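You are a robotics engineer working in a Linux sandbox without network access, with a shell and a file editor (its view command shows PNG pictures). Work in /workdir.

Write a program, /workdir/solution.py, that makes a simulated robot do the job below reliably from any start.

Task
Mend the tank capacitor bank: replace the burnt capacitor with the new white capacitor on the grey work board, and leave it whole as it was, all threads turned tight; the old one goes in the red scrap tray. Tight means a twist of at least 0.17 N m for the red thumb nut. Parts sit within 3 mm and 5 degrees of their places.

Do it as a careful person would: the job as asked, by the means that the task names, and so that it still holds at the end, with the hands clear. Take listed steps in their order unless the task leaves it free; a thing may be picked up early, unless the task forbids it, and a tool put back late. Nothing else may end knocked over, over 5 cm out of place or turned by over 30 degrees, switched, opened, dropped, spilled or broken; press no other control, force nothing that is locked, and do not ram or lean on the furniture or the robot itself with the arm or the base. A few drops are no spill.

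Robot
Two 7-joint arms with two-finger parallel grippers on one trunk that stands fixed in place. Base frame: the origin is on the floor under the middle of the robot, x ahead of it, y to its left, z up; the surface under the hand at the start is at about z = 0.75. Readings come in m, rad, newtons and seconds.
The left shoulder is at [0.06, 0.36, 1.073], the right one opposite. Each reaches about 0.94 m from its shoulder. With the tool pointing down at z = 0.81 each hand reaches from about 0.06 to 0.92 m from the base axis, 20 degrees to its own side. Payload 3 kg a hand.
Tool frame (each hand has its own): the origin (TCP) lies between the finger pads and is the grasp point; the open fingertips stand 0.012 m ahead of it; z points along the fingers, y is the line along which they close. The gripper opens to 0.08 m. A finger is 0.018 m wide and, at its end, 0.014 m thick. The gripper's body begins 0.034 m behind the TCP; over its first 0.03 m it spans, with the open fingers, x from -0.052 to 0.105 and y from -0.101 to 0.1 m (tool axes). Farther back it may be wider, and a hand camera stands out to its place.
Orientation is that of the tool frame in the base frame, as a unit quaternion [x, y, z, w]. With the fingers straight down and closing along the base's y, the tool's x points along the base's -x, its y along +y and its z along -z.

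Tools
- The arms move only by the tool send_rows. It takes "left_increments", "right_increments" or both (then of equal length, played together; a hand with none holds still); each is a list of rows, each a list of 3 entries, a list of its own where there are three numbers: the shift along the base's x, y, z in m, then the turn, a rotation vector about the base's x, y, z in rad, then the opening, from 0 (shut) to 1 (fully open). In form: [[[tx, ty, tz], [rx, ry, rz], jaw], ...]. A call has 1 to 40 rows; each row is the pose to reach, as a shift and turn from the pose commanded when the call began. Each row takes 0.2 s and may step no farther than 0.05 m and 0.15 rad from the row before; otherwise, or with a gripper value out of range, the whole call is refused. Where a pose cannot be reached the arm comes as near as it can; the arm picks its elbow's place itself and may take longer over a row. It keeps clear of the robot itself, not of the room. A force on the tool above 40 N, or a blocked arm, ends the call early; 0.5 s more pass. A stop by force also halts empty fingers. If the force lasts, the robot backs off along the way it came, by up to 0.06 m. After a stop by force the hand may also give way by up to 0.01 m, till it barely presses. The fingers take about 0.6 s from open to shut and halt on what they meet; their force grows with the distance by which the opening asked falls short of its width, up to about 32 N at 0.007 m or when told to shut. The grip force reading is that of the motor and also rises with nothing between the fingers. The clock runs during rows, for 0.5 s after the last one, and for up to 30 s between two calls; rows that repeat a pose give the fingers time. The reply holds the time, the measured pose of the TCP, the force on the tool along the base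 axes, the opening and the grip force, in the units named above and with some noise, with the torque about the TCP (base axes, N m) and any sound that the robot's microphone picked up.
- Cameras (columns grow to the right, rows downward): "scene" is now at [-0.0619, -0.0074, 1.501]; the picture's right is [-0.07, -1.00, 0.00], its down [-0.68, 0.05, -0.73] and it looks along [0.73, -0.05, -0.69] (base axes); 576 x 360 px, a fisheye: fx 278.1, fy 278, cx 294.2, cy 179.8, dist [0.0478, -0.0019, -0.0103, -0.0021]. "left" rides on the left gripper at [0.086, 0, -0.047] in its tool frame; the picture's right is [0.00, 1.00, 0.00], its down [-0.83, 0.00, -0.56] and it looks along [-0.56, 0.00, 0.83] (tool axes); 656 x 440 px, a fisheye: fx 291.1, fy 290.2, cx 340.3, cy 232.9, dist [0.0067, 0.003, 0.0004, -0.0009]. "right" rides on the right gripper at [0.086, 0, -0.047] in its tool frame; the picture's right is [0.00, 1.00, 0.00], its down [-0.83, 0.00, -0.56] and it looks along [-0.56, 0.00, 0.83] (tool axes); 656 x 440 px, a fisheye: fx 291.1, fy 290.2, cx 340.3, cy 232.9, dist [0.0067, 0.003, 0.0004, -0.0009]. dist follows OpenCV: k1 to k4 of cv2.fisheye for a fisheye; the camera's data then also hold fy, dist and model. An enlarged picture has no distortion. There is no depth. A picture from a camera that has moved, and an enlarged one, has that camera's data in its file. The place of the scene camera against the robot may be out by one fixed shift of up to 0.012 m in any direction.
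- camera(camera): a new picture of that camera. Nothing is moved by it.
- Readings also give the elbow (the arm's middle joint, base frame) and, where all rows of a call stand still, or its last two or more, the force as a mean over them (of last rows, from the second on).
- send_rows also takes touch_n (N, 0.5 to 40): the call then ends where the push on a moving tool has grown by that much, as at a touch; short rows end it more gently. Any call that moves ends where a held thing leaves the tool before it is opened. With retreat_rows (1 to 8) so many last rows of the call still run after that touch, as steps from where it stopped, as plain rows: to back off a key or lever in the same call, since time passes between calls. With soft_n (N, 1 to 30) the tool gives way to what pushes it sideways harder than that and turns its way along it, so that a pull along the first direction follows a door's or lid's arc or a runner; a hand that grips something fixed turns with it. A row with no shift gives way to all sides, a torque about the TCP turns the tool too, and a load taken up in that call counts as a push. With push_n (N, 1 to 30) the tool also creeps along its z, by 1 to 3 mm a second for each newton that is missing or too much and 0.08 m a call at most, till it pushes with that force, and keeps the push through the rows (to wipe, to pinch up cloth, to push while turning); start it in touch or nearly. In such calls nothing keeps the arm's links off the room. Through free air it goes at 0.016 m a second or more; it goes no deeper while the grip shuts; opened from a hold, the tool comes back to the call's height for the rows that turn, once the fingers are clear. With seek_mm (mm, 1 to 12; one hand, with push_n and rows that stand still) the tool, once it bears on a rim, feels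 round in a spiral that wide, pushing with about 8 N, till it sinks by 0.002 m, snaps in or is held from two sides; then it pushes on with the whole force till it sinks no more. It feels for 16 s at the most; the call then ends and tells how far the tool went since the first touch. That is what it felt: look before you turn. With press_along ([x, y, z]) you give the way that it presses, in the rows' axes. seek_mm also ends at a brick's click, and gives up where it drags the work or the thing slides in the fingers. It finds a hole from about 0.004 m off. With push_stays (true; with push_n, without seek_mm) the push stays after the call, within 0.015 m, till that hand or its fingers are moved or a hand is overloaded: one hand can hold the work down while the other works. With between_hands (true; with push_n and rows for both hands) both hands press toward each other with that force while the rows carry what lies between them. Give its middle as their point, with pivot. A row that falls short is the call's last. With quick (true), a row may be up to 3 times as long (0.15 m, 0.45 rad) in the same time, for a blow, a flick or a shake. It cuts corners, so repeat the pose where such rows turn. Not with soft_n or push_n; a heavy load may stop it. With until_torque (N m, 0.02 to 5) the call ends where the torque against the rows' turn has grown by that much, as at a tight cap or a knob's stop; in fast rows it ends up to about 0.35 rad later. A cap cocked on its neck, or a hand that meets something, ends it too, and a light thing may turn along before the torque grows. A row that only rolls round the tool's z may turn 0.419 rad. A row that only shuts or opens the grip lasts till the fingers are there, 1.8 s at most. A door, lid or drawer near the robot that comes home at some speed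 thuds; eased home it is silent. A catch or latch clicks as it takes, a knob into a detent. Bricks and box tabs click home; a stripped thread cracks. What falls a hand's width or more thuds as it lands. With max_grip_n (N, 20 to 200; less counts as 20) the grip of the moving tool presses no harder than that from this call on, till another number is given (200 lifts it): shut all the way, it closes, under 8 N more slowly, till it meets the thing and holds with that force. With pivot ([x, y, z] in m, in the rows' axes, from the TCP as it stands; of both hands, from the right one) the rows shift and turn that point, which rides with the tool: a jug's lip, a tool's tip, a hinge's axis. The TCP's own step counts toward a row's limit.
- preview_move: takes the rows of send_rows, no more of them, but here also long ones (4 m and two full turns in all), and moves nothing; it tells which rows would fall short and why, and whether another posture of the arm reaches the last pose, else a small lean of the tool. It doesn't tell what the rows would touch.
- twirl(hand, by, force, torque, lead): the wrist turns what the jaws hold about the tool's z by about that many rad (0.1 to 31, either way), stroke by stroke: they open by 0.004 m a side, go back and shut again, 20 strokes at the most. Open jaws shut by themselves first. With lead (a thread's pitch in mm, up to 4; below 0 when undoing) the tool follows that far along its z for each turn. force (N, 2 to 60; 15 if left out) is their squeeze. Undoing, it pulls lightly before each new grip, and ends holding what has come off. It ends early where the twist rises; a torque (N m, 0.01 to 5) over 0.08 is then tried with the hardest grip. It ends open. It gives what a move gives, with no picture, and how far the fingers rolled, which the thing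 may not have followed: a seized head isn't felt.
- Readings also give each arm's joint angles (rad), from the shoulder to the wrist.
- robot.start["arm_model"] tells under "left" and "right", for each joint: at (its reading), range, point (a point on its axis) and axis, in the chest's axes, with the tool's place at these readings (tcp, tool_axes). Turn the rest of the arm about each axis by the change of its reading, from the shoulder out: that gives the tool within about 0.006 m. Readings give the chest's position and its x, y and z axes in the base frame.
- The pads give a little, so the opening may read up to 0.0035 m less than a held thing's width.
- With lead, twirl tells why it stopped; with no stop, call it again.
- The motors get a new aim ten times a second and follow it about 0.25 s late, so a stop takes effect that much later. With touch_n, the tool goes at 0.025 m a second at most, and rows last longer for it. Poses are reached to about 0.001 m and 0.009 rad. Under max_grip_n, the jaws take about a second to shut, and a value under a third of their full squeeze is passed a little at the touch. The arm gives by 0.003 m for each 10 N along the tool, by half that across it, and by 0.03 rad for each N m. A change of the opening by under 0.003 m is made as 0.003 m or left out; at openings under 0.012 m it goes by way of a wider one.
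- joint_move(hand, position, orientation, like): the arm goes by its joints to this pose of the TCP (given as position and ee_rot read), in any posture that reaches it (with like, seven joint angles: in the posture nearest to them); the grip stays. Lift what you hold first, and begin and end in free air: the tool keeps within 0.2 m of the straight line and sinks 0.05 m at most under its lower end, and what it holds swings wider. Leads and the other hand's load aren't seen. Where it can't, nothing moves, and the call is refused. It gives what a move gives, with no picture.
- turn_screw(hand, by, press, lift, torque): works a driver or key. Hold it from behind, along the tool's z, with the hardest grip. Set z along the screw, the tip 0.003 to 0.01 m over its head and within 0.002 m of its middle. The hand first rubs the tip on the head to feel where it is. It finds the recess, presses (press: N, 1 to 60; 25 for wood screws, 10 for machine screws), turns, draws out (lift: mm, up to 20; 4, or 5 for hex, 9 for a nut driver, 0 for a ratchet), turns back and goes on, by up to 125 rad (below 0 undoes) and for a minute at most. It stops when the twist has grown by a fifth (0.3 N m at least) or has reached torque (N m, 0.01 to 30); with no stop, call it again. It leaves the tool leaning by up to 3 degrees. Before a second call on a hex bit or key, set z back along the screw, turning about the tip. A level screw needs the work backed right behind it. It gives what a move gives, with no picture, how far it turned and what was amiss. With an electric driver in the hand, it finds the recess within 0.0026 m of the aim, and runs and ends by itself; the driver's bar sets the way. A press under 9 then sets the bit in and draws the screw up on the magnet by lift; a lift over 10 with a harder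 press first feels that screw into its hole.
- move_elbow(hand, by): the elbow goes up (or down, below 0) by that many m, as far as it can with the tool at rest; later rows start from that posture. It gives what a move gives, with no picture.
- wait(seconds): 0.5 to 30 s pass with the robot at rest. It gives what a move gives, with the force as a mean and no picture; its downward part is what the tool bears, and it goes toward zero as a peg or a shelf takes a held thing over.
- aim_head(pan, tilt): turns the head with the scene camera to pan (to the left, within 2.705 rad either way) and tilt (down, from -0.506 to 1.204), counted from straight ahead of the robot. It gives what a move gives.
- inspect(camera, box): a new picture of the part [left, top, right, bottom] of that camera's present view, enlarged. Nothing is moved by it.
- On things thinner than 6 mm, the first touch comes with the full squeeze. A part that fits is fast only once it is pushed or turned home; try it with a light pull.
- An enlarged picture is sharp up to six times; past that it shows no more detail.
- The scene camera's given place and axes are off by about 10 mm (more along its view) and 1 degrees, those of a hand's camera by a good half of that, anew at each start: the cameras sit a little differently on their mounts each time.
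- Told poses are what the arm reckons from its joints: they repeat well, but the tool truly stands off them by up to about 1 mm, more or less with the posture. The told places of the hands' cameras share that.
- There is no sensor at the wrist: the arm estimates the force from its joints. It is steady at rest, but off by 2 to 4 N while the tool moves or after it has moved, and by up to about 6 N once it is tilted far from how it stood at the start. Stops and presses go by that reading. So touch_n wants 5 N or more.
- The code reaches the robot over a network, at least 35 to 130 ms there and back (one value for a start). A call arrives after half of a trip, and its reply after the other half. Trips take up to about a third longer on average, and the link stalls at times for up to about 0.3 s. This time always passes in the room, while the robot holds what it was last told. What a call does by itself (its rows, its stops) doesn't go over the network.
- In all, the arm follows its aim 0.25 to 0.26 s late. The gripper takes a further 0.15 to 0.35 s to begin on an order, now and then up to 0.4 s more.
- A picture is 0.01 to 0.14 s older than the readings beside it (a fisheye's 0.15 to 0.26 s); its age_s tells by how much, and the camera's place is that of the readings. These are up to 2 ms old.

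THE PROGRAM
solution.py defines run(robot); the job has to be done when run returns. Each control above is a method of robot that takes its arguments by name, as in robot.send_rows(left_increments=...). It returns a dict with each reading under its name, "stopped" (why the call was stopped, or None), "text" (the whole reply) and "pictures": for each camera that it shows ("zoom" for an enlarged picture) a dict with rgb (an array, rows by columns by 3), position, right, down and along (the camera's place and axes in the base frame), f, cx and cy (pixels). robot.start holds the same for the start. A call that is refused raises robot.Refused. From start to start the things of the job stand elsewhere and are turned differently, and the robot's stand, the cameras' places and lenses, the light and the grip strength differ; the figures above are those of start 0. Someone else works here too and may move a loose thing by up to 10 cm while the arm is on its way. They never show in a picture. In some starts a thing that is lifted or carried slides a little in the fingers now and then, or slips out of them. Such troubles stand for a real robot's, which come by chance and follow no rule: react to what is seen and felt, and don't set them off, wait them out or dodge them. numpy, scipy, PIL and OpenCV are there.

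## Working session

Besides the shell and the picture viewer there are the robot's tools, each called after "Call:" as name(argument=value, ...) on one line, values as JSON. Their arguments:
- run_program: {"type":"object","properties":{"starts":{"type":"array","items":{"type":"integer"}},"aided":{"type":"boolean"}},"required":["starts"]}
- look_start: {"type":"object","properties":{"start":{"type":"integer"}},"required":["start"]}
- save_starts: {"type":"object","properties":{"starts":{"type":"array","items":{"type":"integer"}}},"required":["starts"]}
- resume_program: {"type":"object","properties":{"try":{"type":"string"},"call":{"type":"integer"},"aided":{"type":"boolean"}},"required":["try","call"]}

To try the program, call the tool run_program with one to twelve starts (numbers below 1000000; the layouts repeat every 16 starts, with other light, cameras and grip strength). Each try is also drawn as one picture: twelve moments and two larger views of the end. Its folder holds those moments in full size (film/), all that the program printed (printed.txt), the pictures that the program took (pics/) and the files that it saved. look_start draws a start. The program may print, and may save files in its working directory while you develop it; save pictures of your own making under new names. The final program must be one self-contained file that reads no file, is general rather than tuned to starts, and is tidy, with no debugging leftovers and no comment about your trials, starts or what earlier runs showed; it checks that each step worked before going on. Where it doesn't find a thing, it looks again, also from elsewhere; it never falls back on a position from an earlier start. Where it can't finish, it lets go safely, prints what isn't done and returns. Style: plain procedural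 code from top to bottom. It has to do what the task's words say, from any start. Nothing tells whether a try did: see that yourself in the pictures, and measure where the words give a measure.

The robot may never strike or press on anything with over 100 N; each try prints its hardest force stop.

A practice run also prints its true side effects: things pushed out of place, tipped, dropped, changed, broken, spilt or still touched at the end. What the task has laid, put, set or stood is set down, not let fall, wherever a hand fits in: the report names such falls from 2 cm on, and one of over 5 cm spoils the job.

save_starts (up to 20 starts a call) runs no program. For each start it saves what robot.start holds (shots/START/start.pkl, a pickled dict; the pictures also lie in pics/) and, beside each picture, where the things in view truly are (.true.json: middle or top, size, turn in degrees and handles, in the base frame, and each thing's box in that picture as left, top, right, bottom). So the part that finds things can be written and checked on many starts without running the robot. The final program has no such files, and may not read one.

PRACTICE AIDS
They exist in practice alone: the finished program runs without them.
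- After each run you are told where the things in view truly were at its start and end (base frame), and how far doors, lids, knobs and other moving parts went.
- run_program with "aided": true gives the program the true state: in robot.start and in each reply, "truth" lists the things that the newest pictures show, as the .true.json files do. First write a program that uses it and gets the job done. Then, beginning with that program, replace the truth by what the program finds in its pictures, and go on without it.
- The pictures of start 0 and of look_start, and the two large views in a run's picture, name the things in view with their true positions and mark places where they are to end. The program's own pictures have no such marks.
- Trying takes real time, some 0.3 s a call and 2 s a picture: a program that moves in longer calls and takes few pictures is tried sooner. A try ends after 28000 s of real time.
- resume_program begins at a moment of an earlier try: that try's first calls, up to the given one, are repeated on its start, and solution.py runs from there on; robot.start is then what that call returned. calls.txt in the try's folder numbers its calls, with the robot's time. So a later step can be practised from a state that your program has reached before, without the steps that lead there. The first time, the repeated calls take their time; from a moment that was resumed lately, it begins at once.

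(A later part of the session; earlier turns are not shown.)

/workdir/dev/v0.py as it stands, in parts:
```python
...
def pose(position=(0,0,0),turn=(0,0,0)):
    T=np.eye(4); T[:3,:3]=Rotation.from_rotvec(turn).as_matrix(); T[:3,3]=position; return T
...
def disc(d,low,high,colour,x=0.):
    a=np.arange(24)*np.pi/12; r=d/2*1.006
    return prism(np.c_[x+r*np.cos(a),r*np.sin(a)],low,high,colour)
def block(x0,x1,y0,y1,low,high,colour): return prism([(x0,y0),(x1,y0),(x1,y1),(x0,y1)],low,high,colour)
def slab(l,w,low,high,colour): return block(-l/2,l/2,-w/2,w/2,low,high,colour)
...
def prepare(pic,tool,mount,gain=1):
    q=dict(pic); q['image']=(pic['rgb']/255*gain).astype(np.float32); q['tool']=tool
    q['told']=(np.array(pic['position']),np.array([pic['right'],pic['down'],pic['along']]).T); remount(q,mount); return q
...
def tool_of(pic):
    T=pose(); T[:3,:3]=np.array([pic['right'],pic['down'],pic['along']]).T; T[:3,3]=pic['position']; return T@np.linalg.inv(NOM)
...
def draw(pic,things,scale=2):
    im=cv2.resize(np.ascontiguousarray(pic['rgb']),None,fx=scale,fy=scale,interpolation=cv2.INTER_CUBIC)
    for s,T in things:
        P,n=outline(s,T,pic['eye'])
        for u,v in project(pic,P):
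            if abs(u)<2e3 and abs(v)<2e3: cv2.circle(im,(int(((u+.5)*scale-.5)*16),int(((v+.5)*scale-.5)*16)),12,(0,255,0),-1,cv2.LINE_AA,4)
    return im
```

```bash
cd /workdir; cat > dev/t_over.py <<'E'
import sys,pickle,glob; sys.path.insert(0,'dev')
import v0; from v0 import *
from PIL import Image
MOUNT={2:[4.59,6.4,-19.61,.12,-.03,-.4],6:[9.97,-.53,-2.26,-.33,.22,-.22],7:[-5.18,1.62,1.17,.12,-.04,-.65],9:[-10.09,-3.73,4.41,-.56,.26,.32],13:[-7.28,-1.34,8.93,-.45,-.45,-.27]}
OFF={2:[-1.03,1.02],6:[.29,-.45],7:[.96,.64],9:[.24,-1.05],13:[-.94,-.25]}
def load(s,tag,z=None,n=0):
    f=sorted(glob.glob(f'runs/007_start{s}/p???_{tag}.pkl'))[n]; pic,r=pickle.load(open(f,'rb')); tool=tool_of(pic)
    if z is not None: pic=pickle.load(open(f[:-4]+f'_z{z}.pkl','rb'))[0]
    m=np.array(MOUNT[s]); return prepare(pic,tool,np.r_[m[:3]/1e3,np.radians(m[3:])]),r
SH={'white capacitor':[disc(.026,.0435,.046,'blue'),disc(.0255,0,.0435,None),disc(.005,.046,.053,None)],
'blue spacer sleeve':[disc(.018,0,.018,'blue')],'red thumb nut':[disc(.0244,.004,.013,'red')],
'copper bus bar':[slab(.19,.02,0,.003,None),slab(.02,.02,.003,.017,'red')],'yellow guard':[slab(.196,.034,0,.004,'yellow'),slab(.05,.014,.004,.019,None)],
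'capacitor bank base':[slab(.196,.08,0,.0136,None)]+[disc(.006,.0136,.099,None,x) for x in(-.084,.084)]+[disc(.033,.0136,.020,None,x) for x in(-.054,-.018,.018,.054)],
'red scrap tray':[slab(.1,.1,0,.028,'red')],'grey work board':[slab(.64,.2,0,.006,None)]}
SH['burnt capacitor']=SH['white capacitor']
def things(s,r):
    out=[]
    for t in r['truth']:
        if t['name'] in SH and 'centre' in t:
            T=pose([t['centre'][0]+OFF[s][0]/1e3,t['centre'][1]+OFF[s][1]/1e3,t['foot_top_z'][0]],(0,0,np.radians(t['yaw']))); out+=[(x,T) for x in SH[t['name']]]
    return out
def fingers(o):
    out=[]
    for sg in (1,-1):
        for (a,b,w,lo,hi) in ((0,.0145,.009,-.010,.012),(0.004,.036,.011,-.034,-.010)):
            ys=sorted((sg*(o/2+a),sg*(o/2+b))); out.append(block(-w,w,ys[0],ys[1],lo,hi,None))
    return out
if __name__=='__main__':
    ims=[]
    for tag,z in (('burnt_held',None),('cap',None),('new_held',0),('bar2_over',0),('guard2_over',0),('new_near',0)):
        q,r=load(9,tag,z); im=draw(q,things(9,r)+[(f,q['tool']) for f in fingers(r['reading']['left_opening'])],3 if z is None else 1)
        ims.append(im[100:1200,400:1384] if z is None else im)
    Image.fromarray(np.vstack([np.hstack(ims[:2]),cv2.resize(np.hstack(ims[2:]),(1968,492),interpolation=cv2.INTER_AREA)])).save('m.png')
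E
python3 dev/t_over.py
```

```text
(no output)
```

View /workdir/m.png

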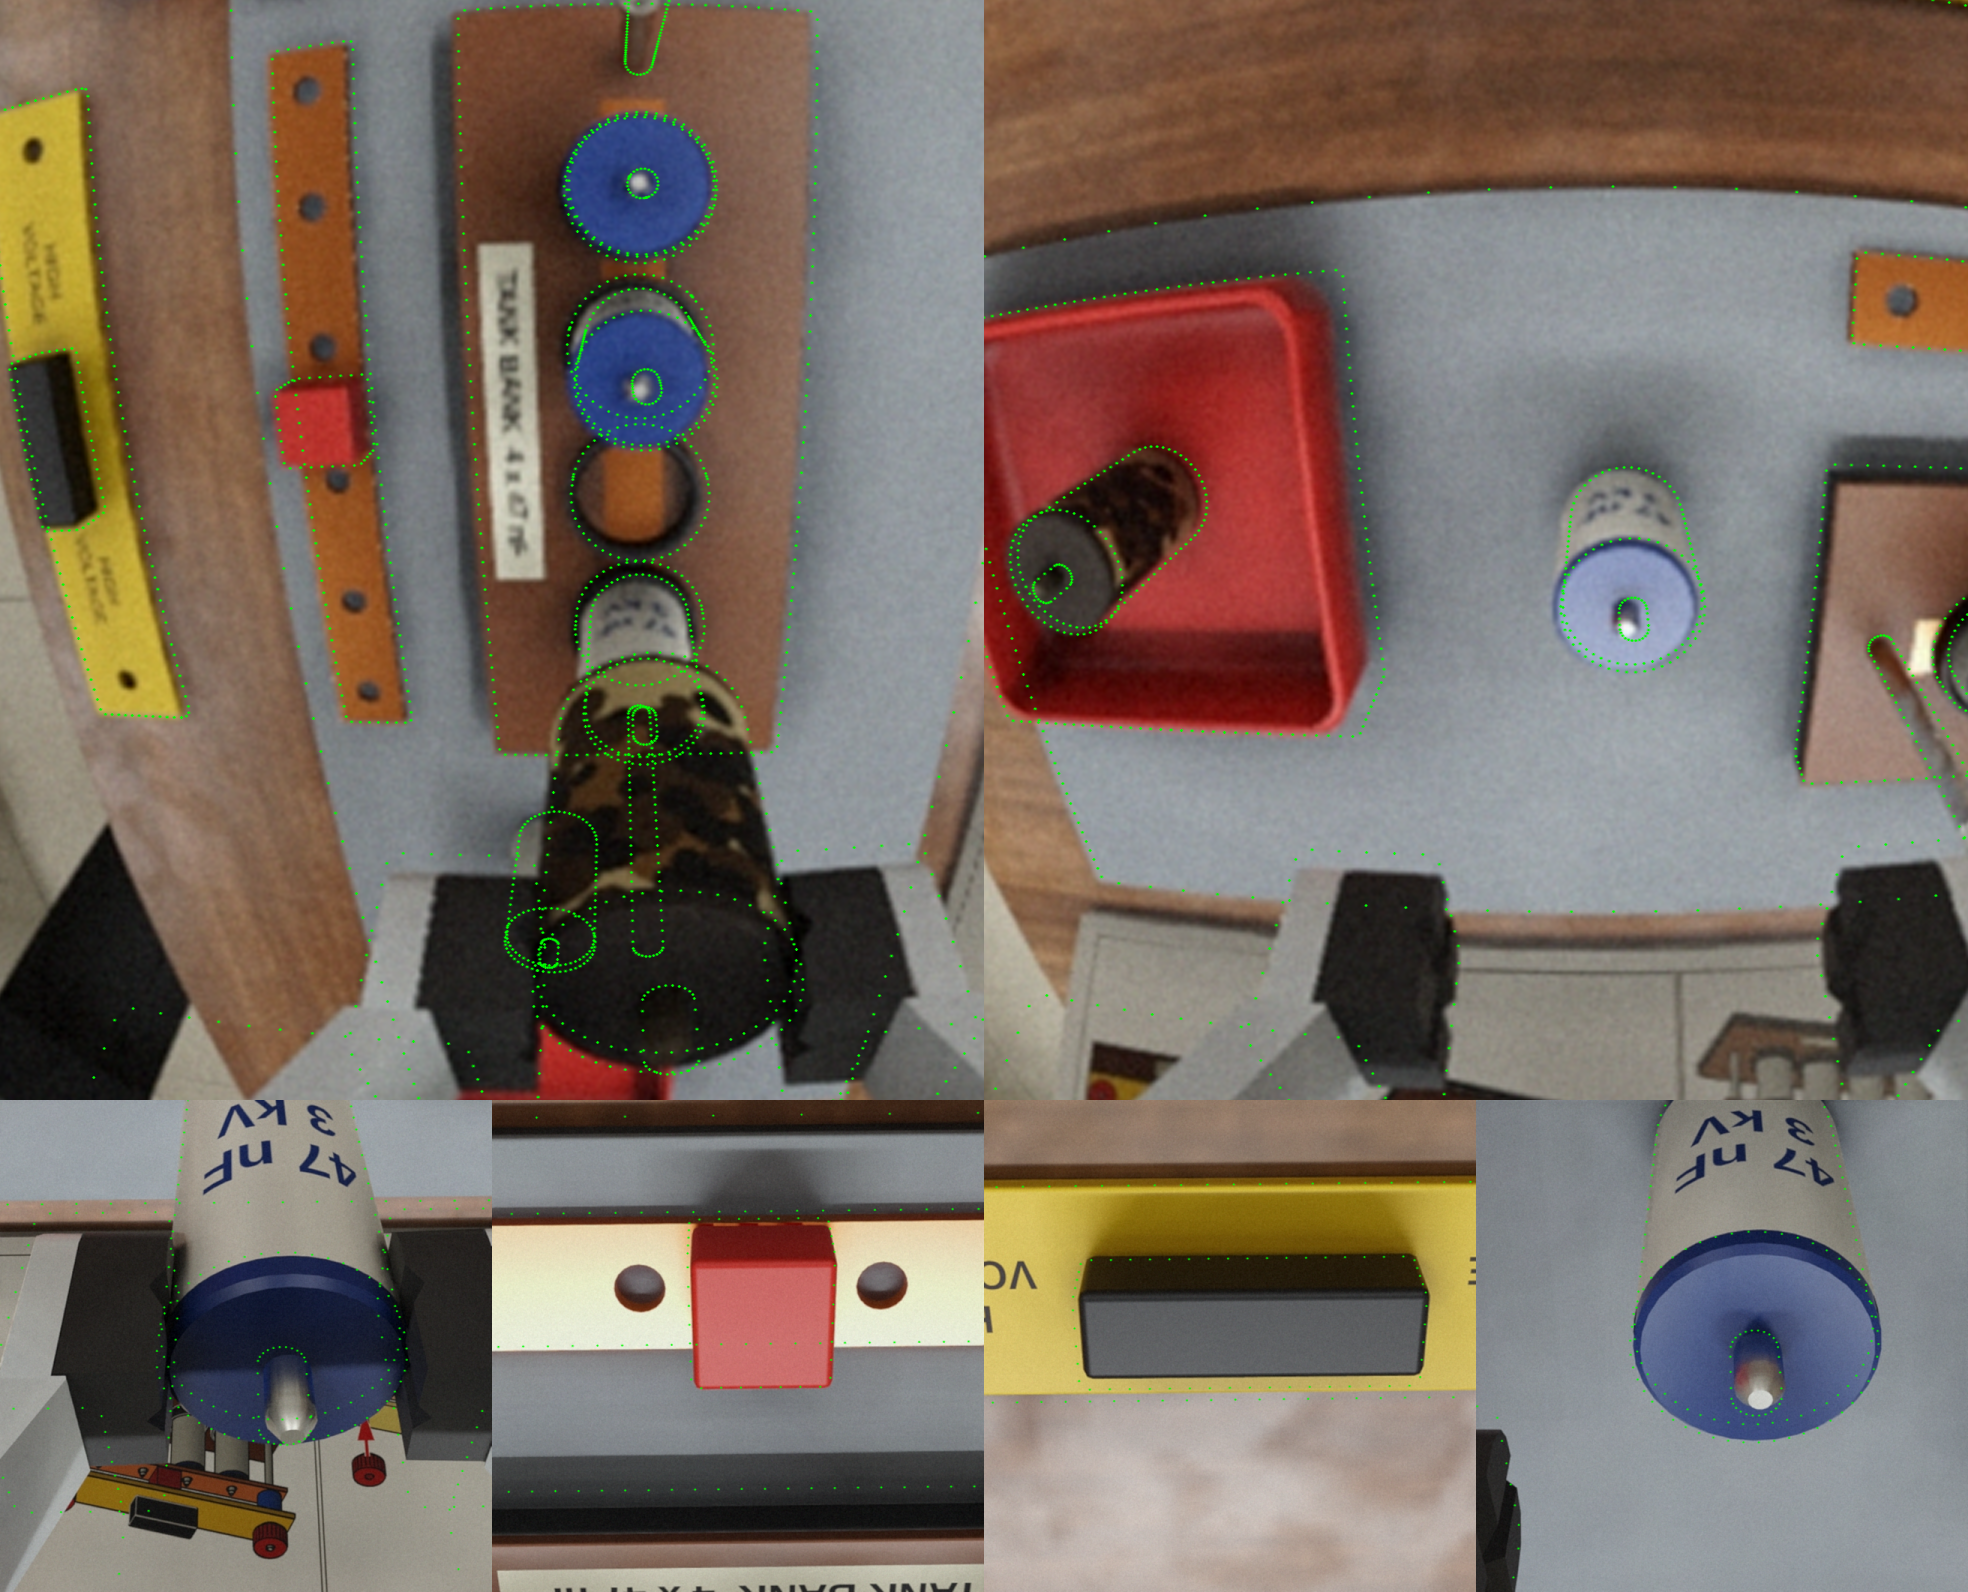

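```bash
cd /workdir; ls; ls dev src runs | head -150; cat dev/v0.py
```

```text
__pycache__
dev
m.png
m1.png
m2.png
pics
runs
shots
solution.py
src
start0
summ.py
dev:
e1.py
e2.py
e3.py
e4.py
e5.py
e6.py
e7.py
e8.py
lg.py
lg2.py
lg3.py
lib.py
mock0.py
mont.py
ortho.py
show.py
t_cal.py
t_over.py
t_shape.py
v0.py

runs:
002_start3
003_start3
004_start2
004_start3
005_start0
005_start1
005_start12
005_start14
005_start4
005_start5
005_start7
005_start9
006_start13
006_start2
006_start3
006_start5
006_start6
006_start7
006_start8
006_start9
007_start13
007_start2
007_start3
007_start5
007_start6
007_start7
007_start8
007_start9
008_start0
008_start1
008_start2
008_start3
008_start4
008_start5
008_start6
008_start7
009_start0
009_start3
009_start5
009_start6
010_start13
010_start2
010_start6
010_start7
010_start9

src:
import numpy as np, cv2
from scipy.spatial.transform import Rotation
UP=np.array([0.,0.,1.])
def pose(position=(0,0,0),turn=(0,0,0)):
    T=np.eye(4); T[:3,:3]=Rotation.from_rotvec(turn).as_matrix(); T[:3,3]=position; return T
def carry(T,p): return np.asarray(p)@T[:3,:3].T+T[:3,3]
def unit(v): return v/np.maximum(np.linalg.norm(v,axis=-1,keepdims=True),1e-12)
def prism(corners,low,high,colour):
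    corners=np.array(corners,float); count=len(corners)
    bottom=np.c_[corners,np.full(count,low)]; top=np.c_[corners,np.full(count,high)]
    sides=unit(np.cross(np.roll(top,-1,0)-top,UP))
    points,ways,faces=[],[],[]
    for i in range(count):
        j=(i+1)%count
        for a,b,other in ((top[i],top[j],UP),(bottom[i],bottom[j],-UP),(bottom[i],top[i],sides[i-1])):
            n=int(np.clip(np.ceil(np.linalg.norm(b-a)/0.003),1,50))
            points+=[a+(b-a)*(k+.5)/n for k in range(n)]; ways+=[unit(b-a)]*n; faces+=[(sides[i],other)]*n
    return dict(points=np.array(points),ways=np.array(ways),faces=np.array(faces),colour=colour,
      normals=np.vstack([sides,UP,-UP]),offsets=np.r_[(sides*top).sum(1),high,-low])
def disc(d,low,high,colour,x=0.):
    a=np.arange(24)*np.pi/12; r=d/2*1.006
    return prism(np.c_[x+r*np.cos(a),r*np.sin(a)],low,high,colour)
def block(x0,x1,y0,y1,low,high,colour): return prism([(x0,y0),(x1,y0),(x1,y1),(x0,y1)],low,high,colour)
def slab(l,w,low,high,colour): return block(-l/2,l/2,-w/2,w/2,low,high,colour)
def project(pic,P):
    x,y,z=np.moveaxis((P-pic['eye'])@pic['axes'],-1,0)
    r=np.maximum(np.hypot(x,y),1e-9); a=np.arctan2(r,z)
    if pic.get('model')=='fisheye': s=a*np.polyval([*pic['dist'][::-1],1],a*a)/r
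    else: s=1/np.maximum(z,1e-6)
    return np.stack([pic['cx']+pic['f']*x*s,pic['cy']+pic.get('fy',pic['f'])*y*s],-1)
def colours(pic,P):
    uv=project(pic,P).astype(np.float32)
    return cv2.remap(pic['image'],uv[...,0],uv[...,1],cv2.INTER_LINEAR)
def ramp(x,a,b): return np.clip((x-a)/(b-a),0,1)
def likeness(rgb,colour):
    r,g,b=np.moveaxis(rgb,-1,0); top=rgb.max(-1); sat=(top-rgb.min(-1))/(top+0.03)
    hue=np.degrees(np.arctan2(1.732*(g-b),2*r-g-b))
    mid,span,low,high={'red':(0,10,.35,.5),'yellow':(51,12,.35,.5),'blue':(-132,28,.14,.26),'brown':(14,22,.12,.25)}[colour]
    return ramp(np.abs(hue-mid),span+5,span-2)*ramp(sat,low,high)
def outline(solid,T,eye):
    e=carry(np.linalg.inv(T),eye); sight=solid['points']-e
    facing=(solid['faces']*sight[:,None]).sum(-1)<0
    k=facing[:,0]!=facing[:,1]
    n=unit(np.cross(solid['ways'][k],sight[k])); n*=np.sign((n*solid['faces'][k].sum(1)).sum(1))[:,None]
    return carry(T,solid['points'][k]),n@T[:3,:3].T
def hidden(P,eye,solid,T):
    I=np.linalg.inv(T); e=carry(I,eye); d=(carry(I,P)-e)@solid['normals'].T; gap=solid['offsets']-solid['normals']@e
    t=gap/np.where(np.abs(d)<1e-12,1e-12,d)
    return np.where(d<0,t,0).max(1)<np.minimum(np.where(d>=0,t,1).min(1),0.995)
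def edges(pic,solid,T,reach,blockers=()):
    P,n=outline(solid,T,pic['eye']); uv=project(pic,P); h,w=pic['image'].shape[:2]
    k=(uv>4).all(1)&(uv<(w-5,h-5)).all(1)
    for s,S in blockers:
        if s is not solid or not np.allclose(S,T): k&=~hidden(P+n*0.0007,pic['eye'],s,S)
    P,n=P[k],n[k]
    if not len(P): return P,n,np.zeros(0),np.zeros(0,bool)
    px=np.linalg.norm(P-pic['eye'],axis=1)/pic['f']
    step=np.maximum(px*0.5,1e-4); gap=GAP; m=int(reach/np.median(step))+gap+2
    s=np.arange(-m,m+1)*step[:,None]
    rgb=colours(pic,P[:,None]+n[:,None]*s[...,None]); like=likeness(rgb,solid['colour'])
    inner,outer=rgb[:,:-2*gap],rgb[:,2*gap:]; s=s[:,gap:-gap]
    jump=np.linalg.norm(inner-outer,axis=-1)
    score=like[:,:-2*gap]*(1.15-like[:,2*gap:])*np.sqrt(jump)*(1-0.5*(s/s[:,-1:])**2)
    i=score.argmax(1); row=np.arange(len(P)); found=score[row,i]>0.15
    win=rgb[row[:,None],i[:,None]+np.arange(2*gap+1)]**GAMMA
    d=win[:,0]-win[:,-1]; share=((win-win[:,-1:])*d[:,None]).sum(-1)/np.maximum((d*d).sum(-1),1e-9)[:,None]
    off=s[row,i]+(np.clip(share,0,1).sum(1)-0.5-gap)*step
    return P,n,off,found
GAP=5; GAMMA=1.0
NOM=pose(); NOM[:3,:3]=np.array([[0,1,0],[-0.8269,0,-0.5624],[-0.5624,0,0.8269]]).T; NOM[:3,3]=[0.086,0,-0.047]
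def prepare(pic,tool,mount,gain=1):
    q=dict(pic); q['image']=(pic['rgb']/255*gain).astype(np.float32); q['tool']=tool
    q['told']=(np.array(pic['position']),np.array([pic['right'],pic['down'],pic['along']]).T); remount(q,mount); return q
def remount(q,mount):
    R=q['tool'][:3,:3]; q['eye']=q['told'][0]+R@mount[:3]; q['axes']=Rotation.from_rotvec(R@mount[3:]).as_matrix()@q['told'][1]
def tool_of(pic):
    T=pose(); T[:3,:3]=np.array([pic['right'],pic['down'],pic['along']]).T; T[:3,3]=pic['position']; return T@np.linalg.inv(NOM)
def nudge(T,x):
    T=T.copy(); T[:3,3]+=x[:3]; T[:3,:3]=Rotation.from_rotvec(x[3:6]).as_matrix()@T[:3,:3]; return T
def draw(pic,things,scale=2):
    im=cv2.resize(np.ascontiguousarray(pic['rgb']),None,fx=scale,fy=scale,interpolation=cv2.INTER_CUBIC)
    for s,T in things:
        P,n=outline(s,T,pic['eye'])
        for u,v in project(pic,P):
            if abs(u)<2e3 and abs(v)<2e3: cv2.circle(im,(int(((u+.5)*scale-.5)*16),int(((v+.5)*scale-.5)*16)),12,(0,255,0),-1,cv2.LINE_AA,4)
    return im
```

```bash
cd /workdir; cat dev/t_cal.py; echo ------; cat dev/t_over.py; echo ------; cat dev/lib.py
```

```text
import sys,pickle,time; sys.path.insert(0,'dev')
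import v0; from v0 import *
from PIL import Image
C=np.array([0.7636,0.0567,0.756]); TRUE=pose(C,(0,0,np.pi/4))
nuts=[disc(0.025,0.0848,0.0978,'red',x) for x in(-.084,.084)]
base=slab(.196,.08,0,.010,'brown'); guard=[slab(.196,.034,.081,.085,'yellow'),slab(.05,.014,.085,.1,None)]
caps=[disc(.029,.01,.06,None,x) for x in(-.054,-.018,.018,.054)]
def calib(pics,solids,T,verbose=False):
    mount=np.zeros(6)
    for reach in (.012,.009,.006,.004,.003,.002,.0015,.0015):
        A,b=[],[]; stats=[]
        for q in pics:
            remount(q,mount); R=q['tool'][:3,:3]
            for s in solids:
                P,n,off,ok=edges(q,s,T,reach,[(x,T) for x in nuts+guard+caps]); P,n,off=P[ok],n[ok],off[ok]
                A.append(np.c_[n,np.cross(P-T[:3,3],n),-n@R,-np.cross(P-q['eye'],n)@R]); b.append(off); stats.append((len(off),np.median(off) if len(off) else 0,np.std(off) if len(off) else 0))
        A=np.vstack(A); b=np.concatenate(b); x=np.zeros(12)
        prior=1/np.array([1,1,1e-5,1e-6,1e-6,1,.01,.01,.01,.03,.03,.03])**2*.0003**2
        for it in range(6):
            w=1/(1+((b-A@x)/(reach/5))**2)
            x=np.linalg.solve(A.T@(A*w[:,None])+np.diag(prior),A.T@(w*b)-prior*np.r_[np.zeros(6),mount])
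        T=nudge(T,x); mount=mount+x[6:]
    for q in pics: remount(q,mount)
    if verbose: print([(a,round(m*1e3,2),round(s*1e3,2)) for a,m,s in stats])
    return mount,T
if __name__=='__main__':
  for s in (0,1,4,5,7,9,12,14):
    pics=[]
    for k in range(6):
        p=pickle.load(open(f'runs/005_start{s}/v{k}.pkl','rb'))[0]; pics.append(prepare(p,tool_of(p),np.zeros(6)))
    t=time.time()
    for solids in (nuts,nuts+[base],nuts+[guard[0]]):
        mount,T=calib(pics,solids,TRUE,s in(0,1) and len(solids)>2)
        print(s,np.round(mount[:3]*1e3,2),np.round(np.degrees(mount[3:]),2),np.round((T[:3,3]-C)*1e3,2),round(np.degrees(np.arctan2(T[1,0],T[0,0]))-45,2),round(time.time()-t,2))
    if s==0:
        ims=[draw(pics[k],[(x,T) for x in nuts+guard+[base]],3)[150:1100,300:1900] for k in (2,3)]; Image.fromarray(np.vstack(ims)).save('m.png')
------
import sys,pickle,glob; sys.path.insert(0,'dev')
import v0; from v0 import *
from PIL import Image
MOUNT={2:[4.59,6.4,-19.61,.12,-.03,-.4],6:[9.97,-.53,-2.26,-.33,.22,-.22],7:[-5.18,1.62,1.17,.12,-.04,-.65],9:[-10.09,-3.73,4.41,-.56,.26,.32],13:[-7.28,-1.34,8.93,-.45,-.45,-.27]}
OFF={2:[-1.03,1.02],6:[.29,-.45],7:[.96,.64],9:[.24,-1.05],13:[-.94,-.25]}
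def load(s,tag,z=None,n=0):
    f=sorted(glob.glob(f'runs/007_start{s}/p???_{tag}.pkl'))[n]; pic,r=pickle.load(open(f,'rb')); tool=tool_of(pic)
    if z is not None: pic=pickle.load(open(f[:-4]+f'_z{z}.pkl','rb'))[0]
    m=np.array(MOUNT[s]); return prepare(pic,tool,np.r_[m[:3]/1e3,np.radians(m[3:])]),r
SH={'white capacitor':[disc(.026,.0435,.046,'blue'),disc(.0255,0,.0435,None),disc(.005,.046,.053,None)],
'blue spacer sleeve':[disc(.018,0,.018,'blue')],'red thumb nut':[disc(.0244,.004,.013,'red')],
'copper bus bar':[slab(.19,.02,0,.003,None),slab(.02,.02,.003,.017,'red')],'yellow guard':[slab(.196,.034,0,.004,'yellow'),slab(.05,.014,.004,.019,None)],
'capacitor bank base':[slab(.196,.08,0,.0136,None)]+[disc(.006,.0136,.099,None,x) for x in(-.084,.084)]+[disc(.033,.0136,.020,None,x) for x in(-.054,-.018,.018,.054)],
'red scrap tray':[slab(.1,.1,0,.028,'red')],'grey work board':[slab(.64,.2,0,.006,None)]}
SH['burnt capacitor']=SH['white capacitor']
def things(s,r):
    out=[]
    for t in r['truth']:
        if t['name'] in SH and 'centre' in t:
            T=pose([t['centre'][0]+OFF[s][0]/1e3,t['centre'][1]+OFF[s][1]/1e3,t['foot_top_z'][0]],(0,0,np.radians(t['yaw']))); out+=[(x,T) for x in SH[t['name']]]
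    return out
def fingers(o):
    out=[]
    for sg in (1,-1):
        for (a,b,w,lo,hi) in ((0,.0145,.009,-.010,.012),(0.004,.036,.011,-.034,-.010)):
            ys=sorted((sg*(o/2+a),sg*(o/2+b))); out.append(block(-w,w,ys[0],ys[1],lo,hi,None))
    return out
if __name__=='__main__':
    ims=[]
    for tag,z in (('burnt_held',None),('cap',None),('new_held',0),('bar2_over',0),('guard2_over',0),('new_near',0)):
        q,r=load(9,tag,z); im=draw(q,things(9,r)+[(f,q['tool']) for f in fingers(r['reading']['left_opening'])],3 if z is None else 1)
        ims.append(im[100:1200,400:1384] if z is None else im)
    Image.fromarray(np.vstack([np.hstack(ims[:2]),cv2.resize(np.hstack(ims[2:]),(1968,492),interpolation=cv2.INTER_AREA)])).save('m.png')
------
import numpy as np, cv2, pickle
from scipy.spatial.transform import Rotation as Rot
from PIL import Image
S={}
def init(robot):
    S['robot']=robot; S['last']=robot.start; S['n']=0
    for h in ('left','right'):
        S[h]=dict(p=np.array(robot.start[h+'_position']),R=Rot.from_quat(robot.start[h+'_ee_rot']),jaw=1.0)
def down(yaw,tilt=0.0):
    # yaw: heading from camera to the TCP; tilt>0: fingers lean along heading
    return Rot.from_euler('z',yaw)*Rot.from_euler('y',-tilt)*Rot.from_quat([0,1,0,0])
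def sync(h):
    r=S['last']; S[h]['p']=np.array(r[h+'_position']); S[h]['R']=Rot.from_quat(r[h+'_ee_rot'])
def go(h,p,R=None,jaw=None,step=0.04,astep=0.13,hold=0,**kw):
    st=S[h]; p=np.array(p,float)
    if R is None: R=st['R']
    if jaw is None: jaw=st['jaw']
    d=p-st['p']; rv=(R*st['R'].inv()).as_rotvec()
    n=int(max(1,np.ceil(np.linalg.norm(d)/step),np.ceil(np.linalg.norm(rv)/astep)))
    if n+hold>40:
        go(h,st['p']+d/2,Rot.from_rotvec(rv/2)*st['R'],jaw,step,astep,**kw); return go(h,p,R,jaw,step,astep,hold,**kw)
    rows=[[(d*(i+1)/n).tolist(),(rv*(i+1)/n).tolist(),float(jaw)] for i in range(n)]
    rows+=[rows[-1]]*hold
    r=S['robot'].send_rows(**{h+'_increments':rows},**kw)
    S['last']=r; st['p']=p; st['R']=R; st['jaw']=jaw
    print('go',h,np.round(p,4),'->',r[h+'_position'],r[h+'_wrist_force'],r['stopped'],'t',r['t'])
    return r
def snap(cam,name,box=None):
    rb=S['robot']
    r=rb.camera(camera=cam) if box is None else rb.inspect(camera=cam,box=[int(b) for b in box])
    pic=r['pictures'][cam if box is None else 'zoom']
    pickle.dump((pic,{k:v for k,v in r.items() if k!='pictures'}),open(name+'.pkl','wb'))
    Image.fromarray(pic['rgb']).save(name+'.png')
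    return pic
def project(pic,P):
    d=np.asarray(P,float)-pic['position']
    x,y,z=d@pic['right'],d@pic['down'],d@pic['along']
    if pic.get('model')=='fisheye':
        r=np.hypot(x,y); th=np.arctan2(r,z); k=pic['dist']
        t=th*(1+k[0]*th**2+k[1]*th**4+k[2]*th**6+k[3]*th**8)/np.maximum(r,1e-9)
        return np.stack([pic['cx']+pic['f']*x*t,pic['cy']+pic['fy']*y*t],-1)
    return np.stack([pic['cx']+pic['f']*x/z,pic['cy']+pic.get('fy',pic['f'])*y/z],-1)
def zoom_at(cam,pic,P,w,name):
    u,v=project(pic,P)
    return snap(cam,name,[u-w/2,v-w/3,u+w/2,v+w/3])
C=np.array([0.7636,0.0567,0.0]); A=np.array([1,1,0])/2**.5; N=np.array([1,-1,0])/2**.5
def B(u,v,z): return C+A*u+N*v+np.array([0,0,z])
def short(r,h='left'):
    keep=[l for l in r['text'].split('\n') if not l.startswith(('right','chest','head','left_elbow'))]
    print('   '+' | '.join(keep))
def truth(r,*names):
    for t in r.get('truth',[]) if isinstance(r.get('truth'),list) else r.get('truth',{}).get('things',[]):
        if any(n in t['name'] for n in names): print('      T',t['name'],t.get('centre'),t.get('yaw'),t.get('tilt'),t.get('foot_top_z'))
def tw(**kw):
    r=S['robot'].twirl(hand='left',**kw); S['last']=r; sync('left'); print('twirl',kw); short(r); return r
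def look(name,*names):
    r=S['robot'].camera(camera='left'); pic=r['pictures']['left']
    pickle.dump((pic,{k:v for k,v in r.items() if k!='pictures'}),open(name+'.pkl','wb'))
    Image.fromarray(pic['rgb']).save(name+'.png'); truth(r,*names); return pic
def rows(h,R,**kw):
    r=S['robot'].send_rows(**{h+'_increments':R},**kw); S['last']=r; return r
def brief(r,tag=''):
    print(tag,'t',r['t'],r['left_position'],'F',r.get('left_mean force',r['left_wrist_force']),'T',r['left_wrist_torque'],'o',r['left_opening'],r['left_finger_force'],'j',r['left_joint angles'],r['stopped'],[l for l in r['text'].split('\n') if 'sound' in l or 'heard' in l])
def roll(ang,jaw,pre=None,post=None,step=0.41,**kw):
    n=int(np.ceil(abs(ang)/step)); z=[0,0,0]
    Rw=[[z,z,pre]] if pre is not None else []
    Rw+=[[z,[0,0,ang*(i+1)/n],jaw] for i in range(n)]
    if post is not None: Rw+=[[z,[0,0,ang],post]]
    r=rows('left',Rw,**kw); S['left']['R']=Rot.from_rotvec([0,0,ang])*S['left']['R']; S['left']['jaw']=Rw[-1][2]
    brief(r,'roll %.2f'%ang); return r
```

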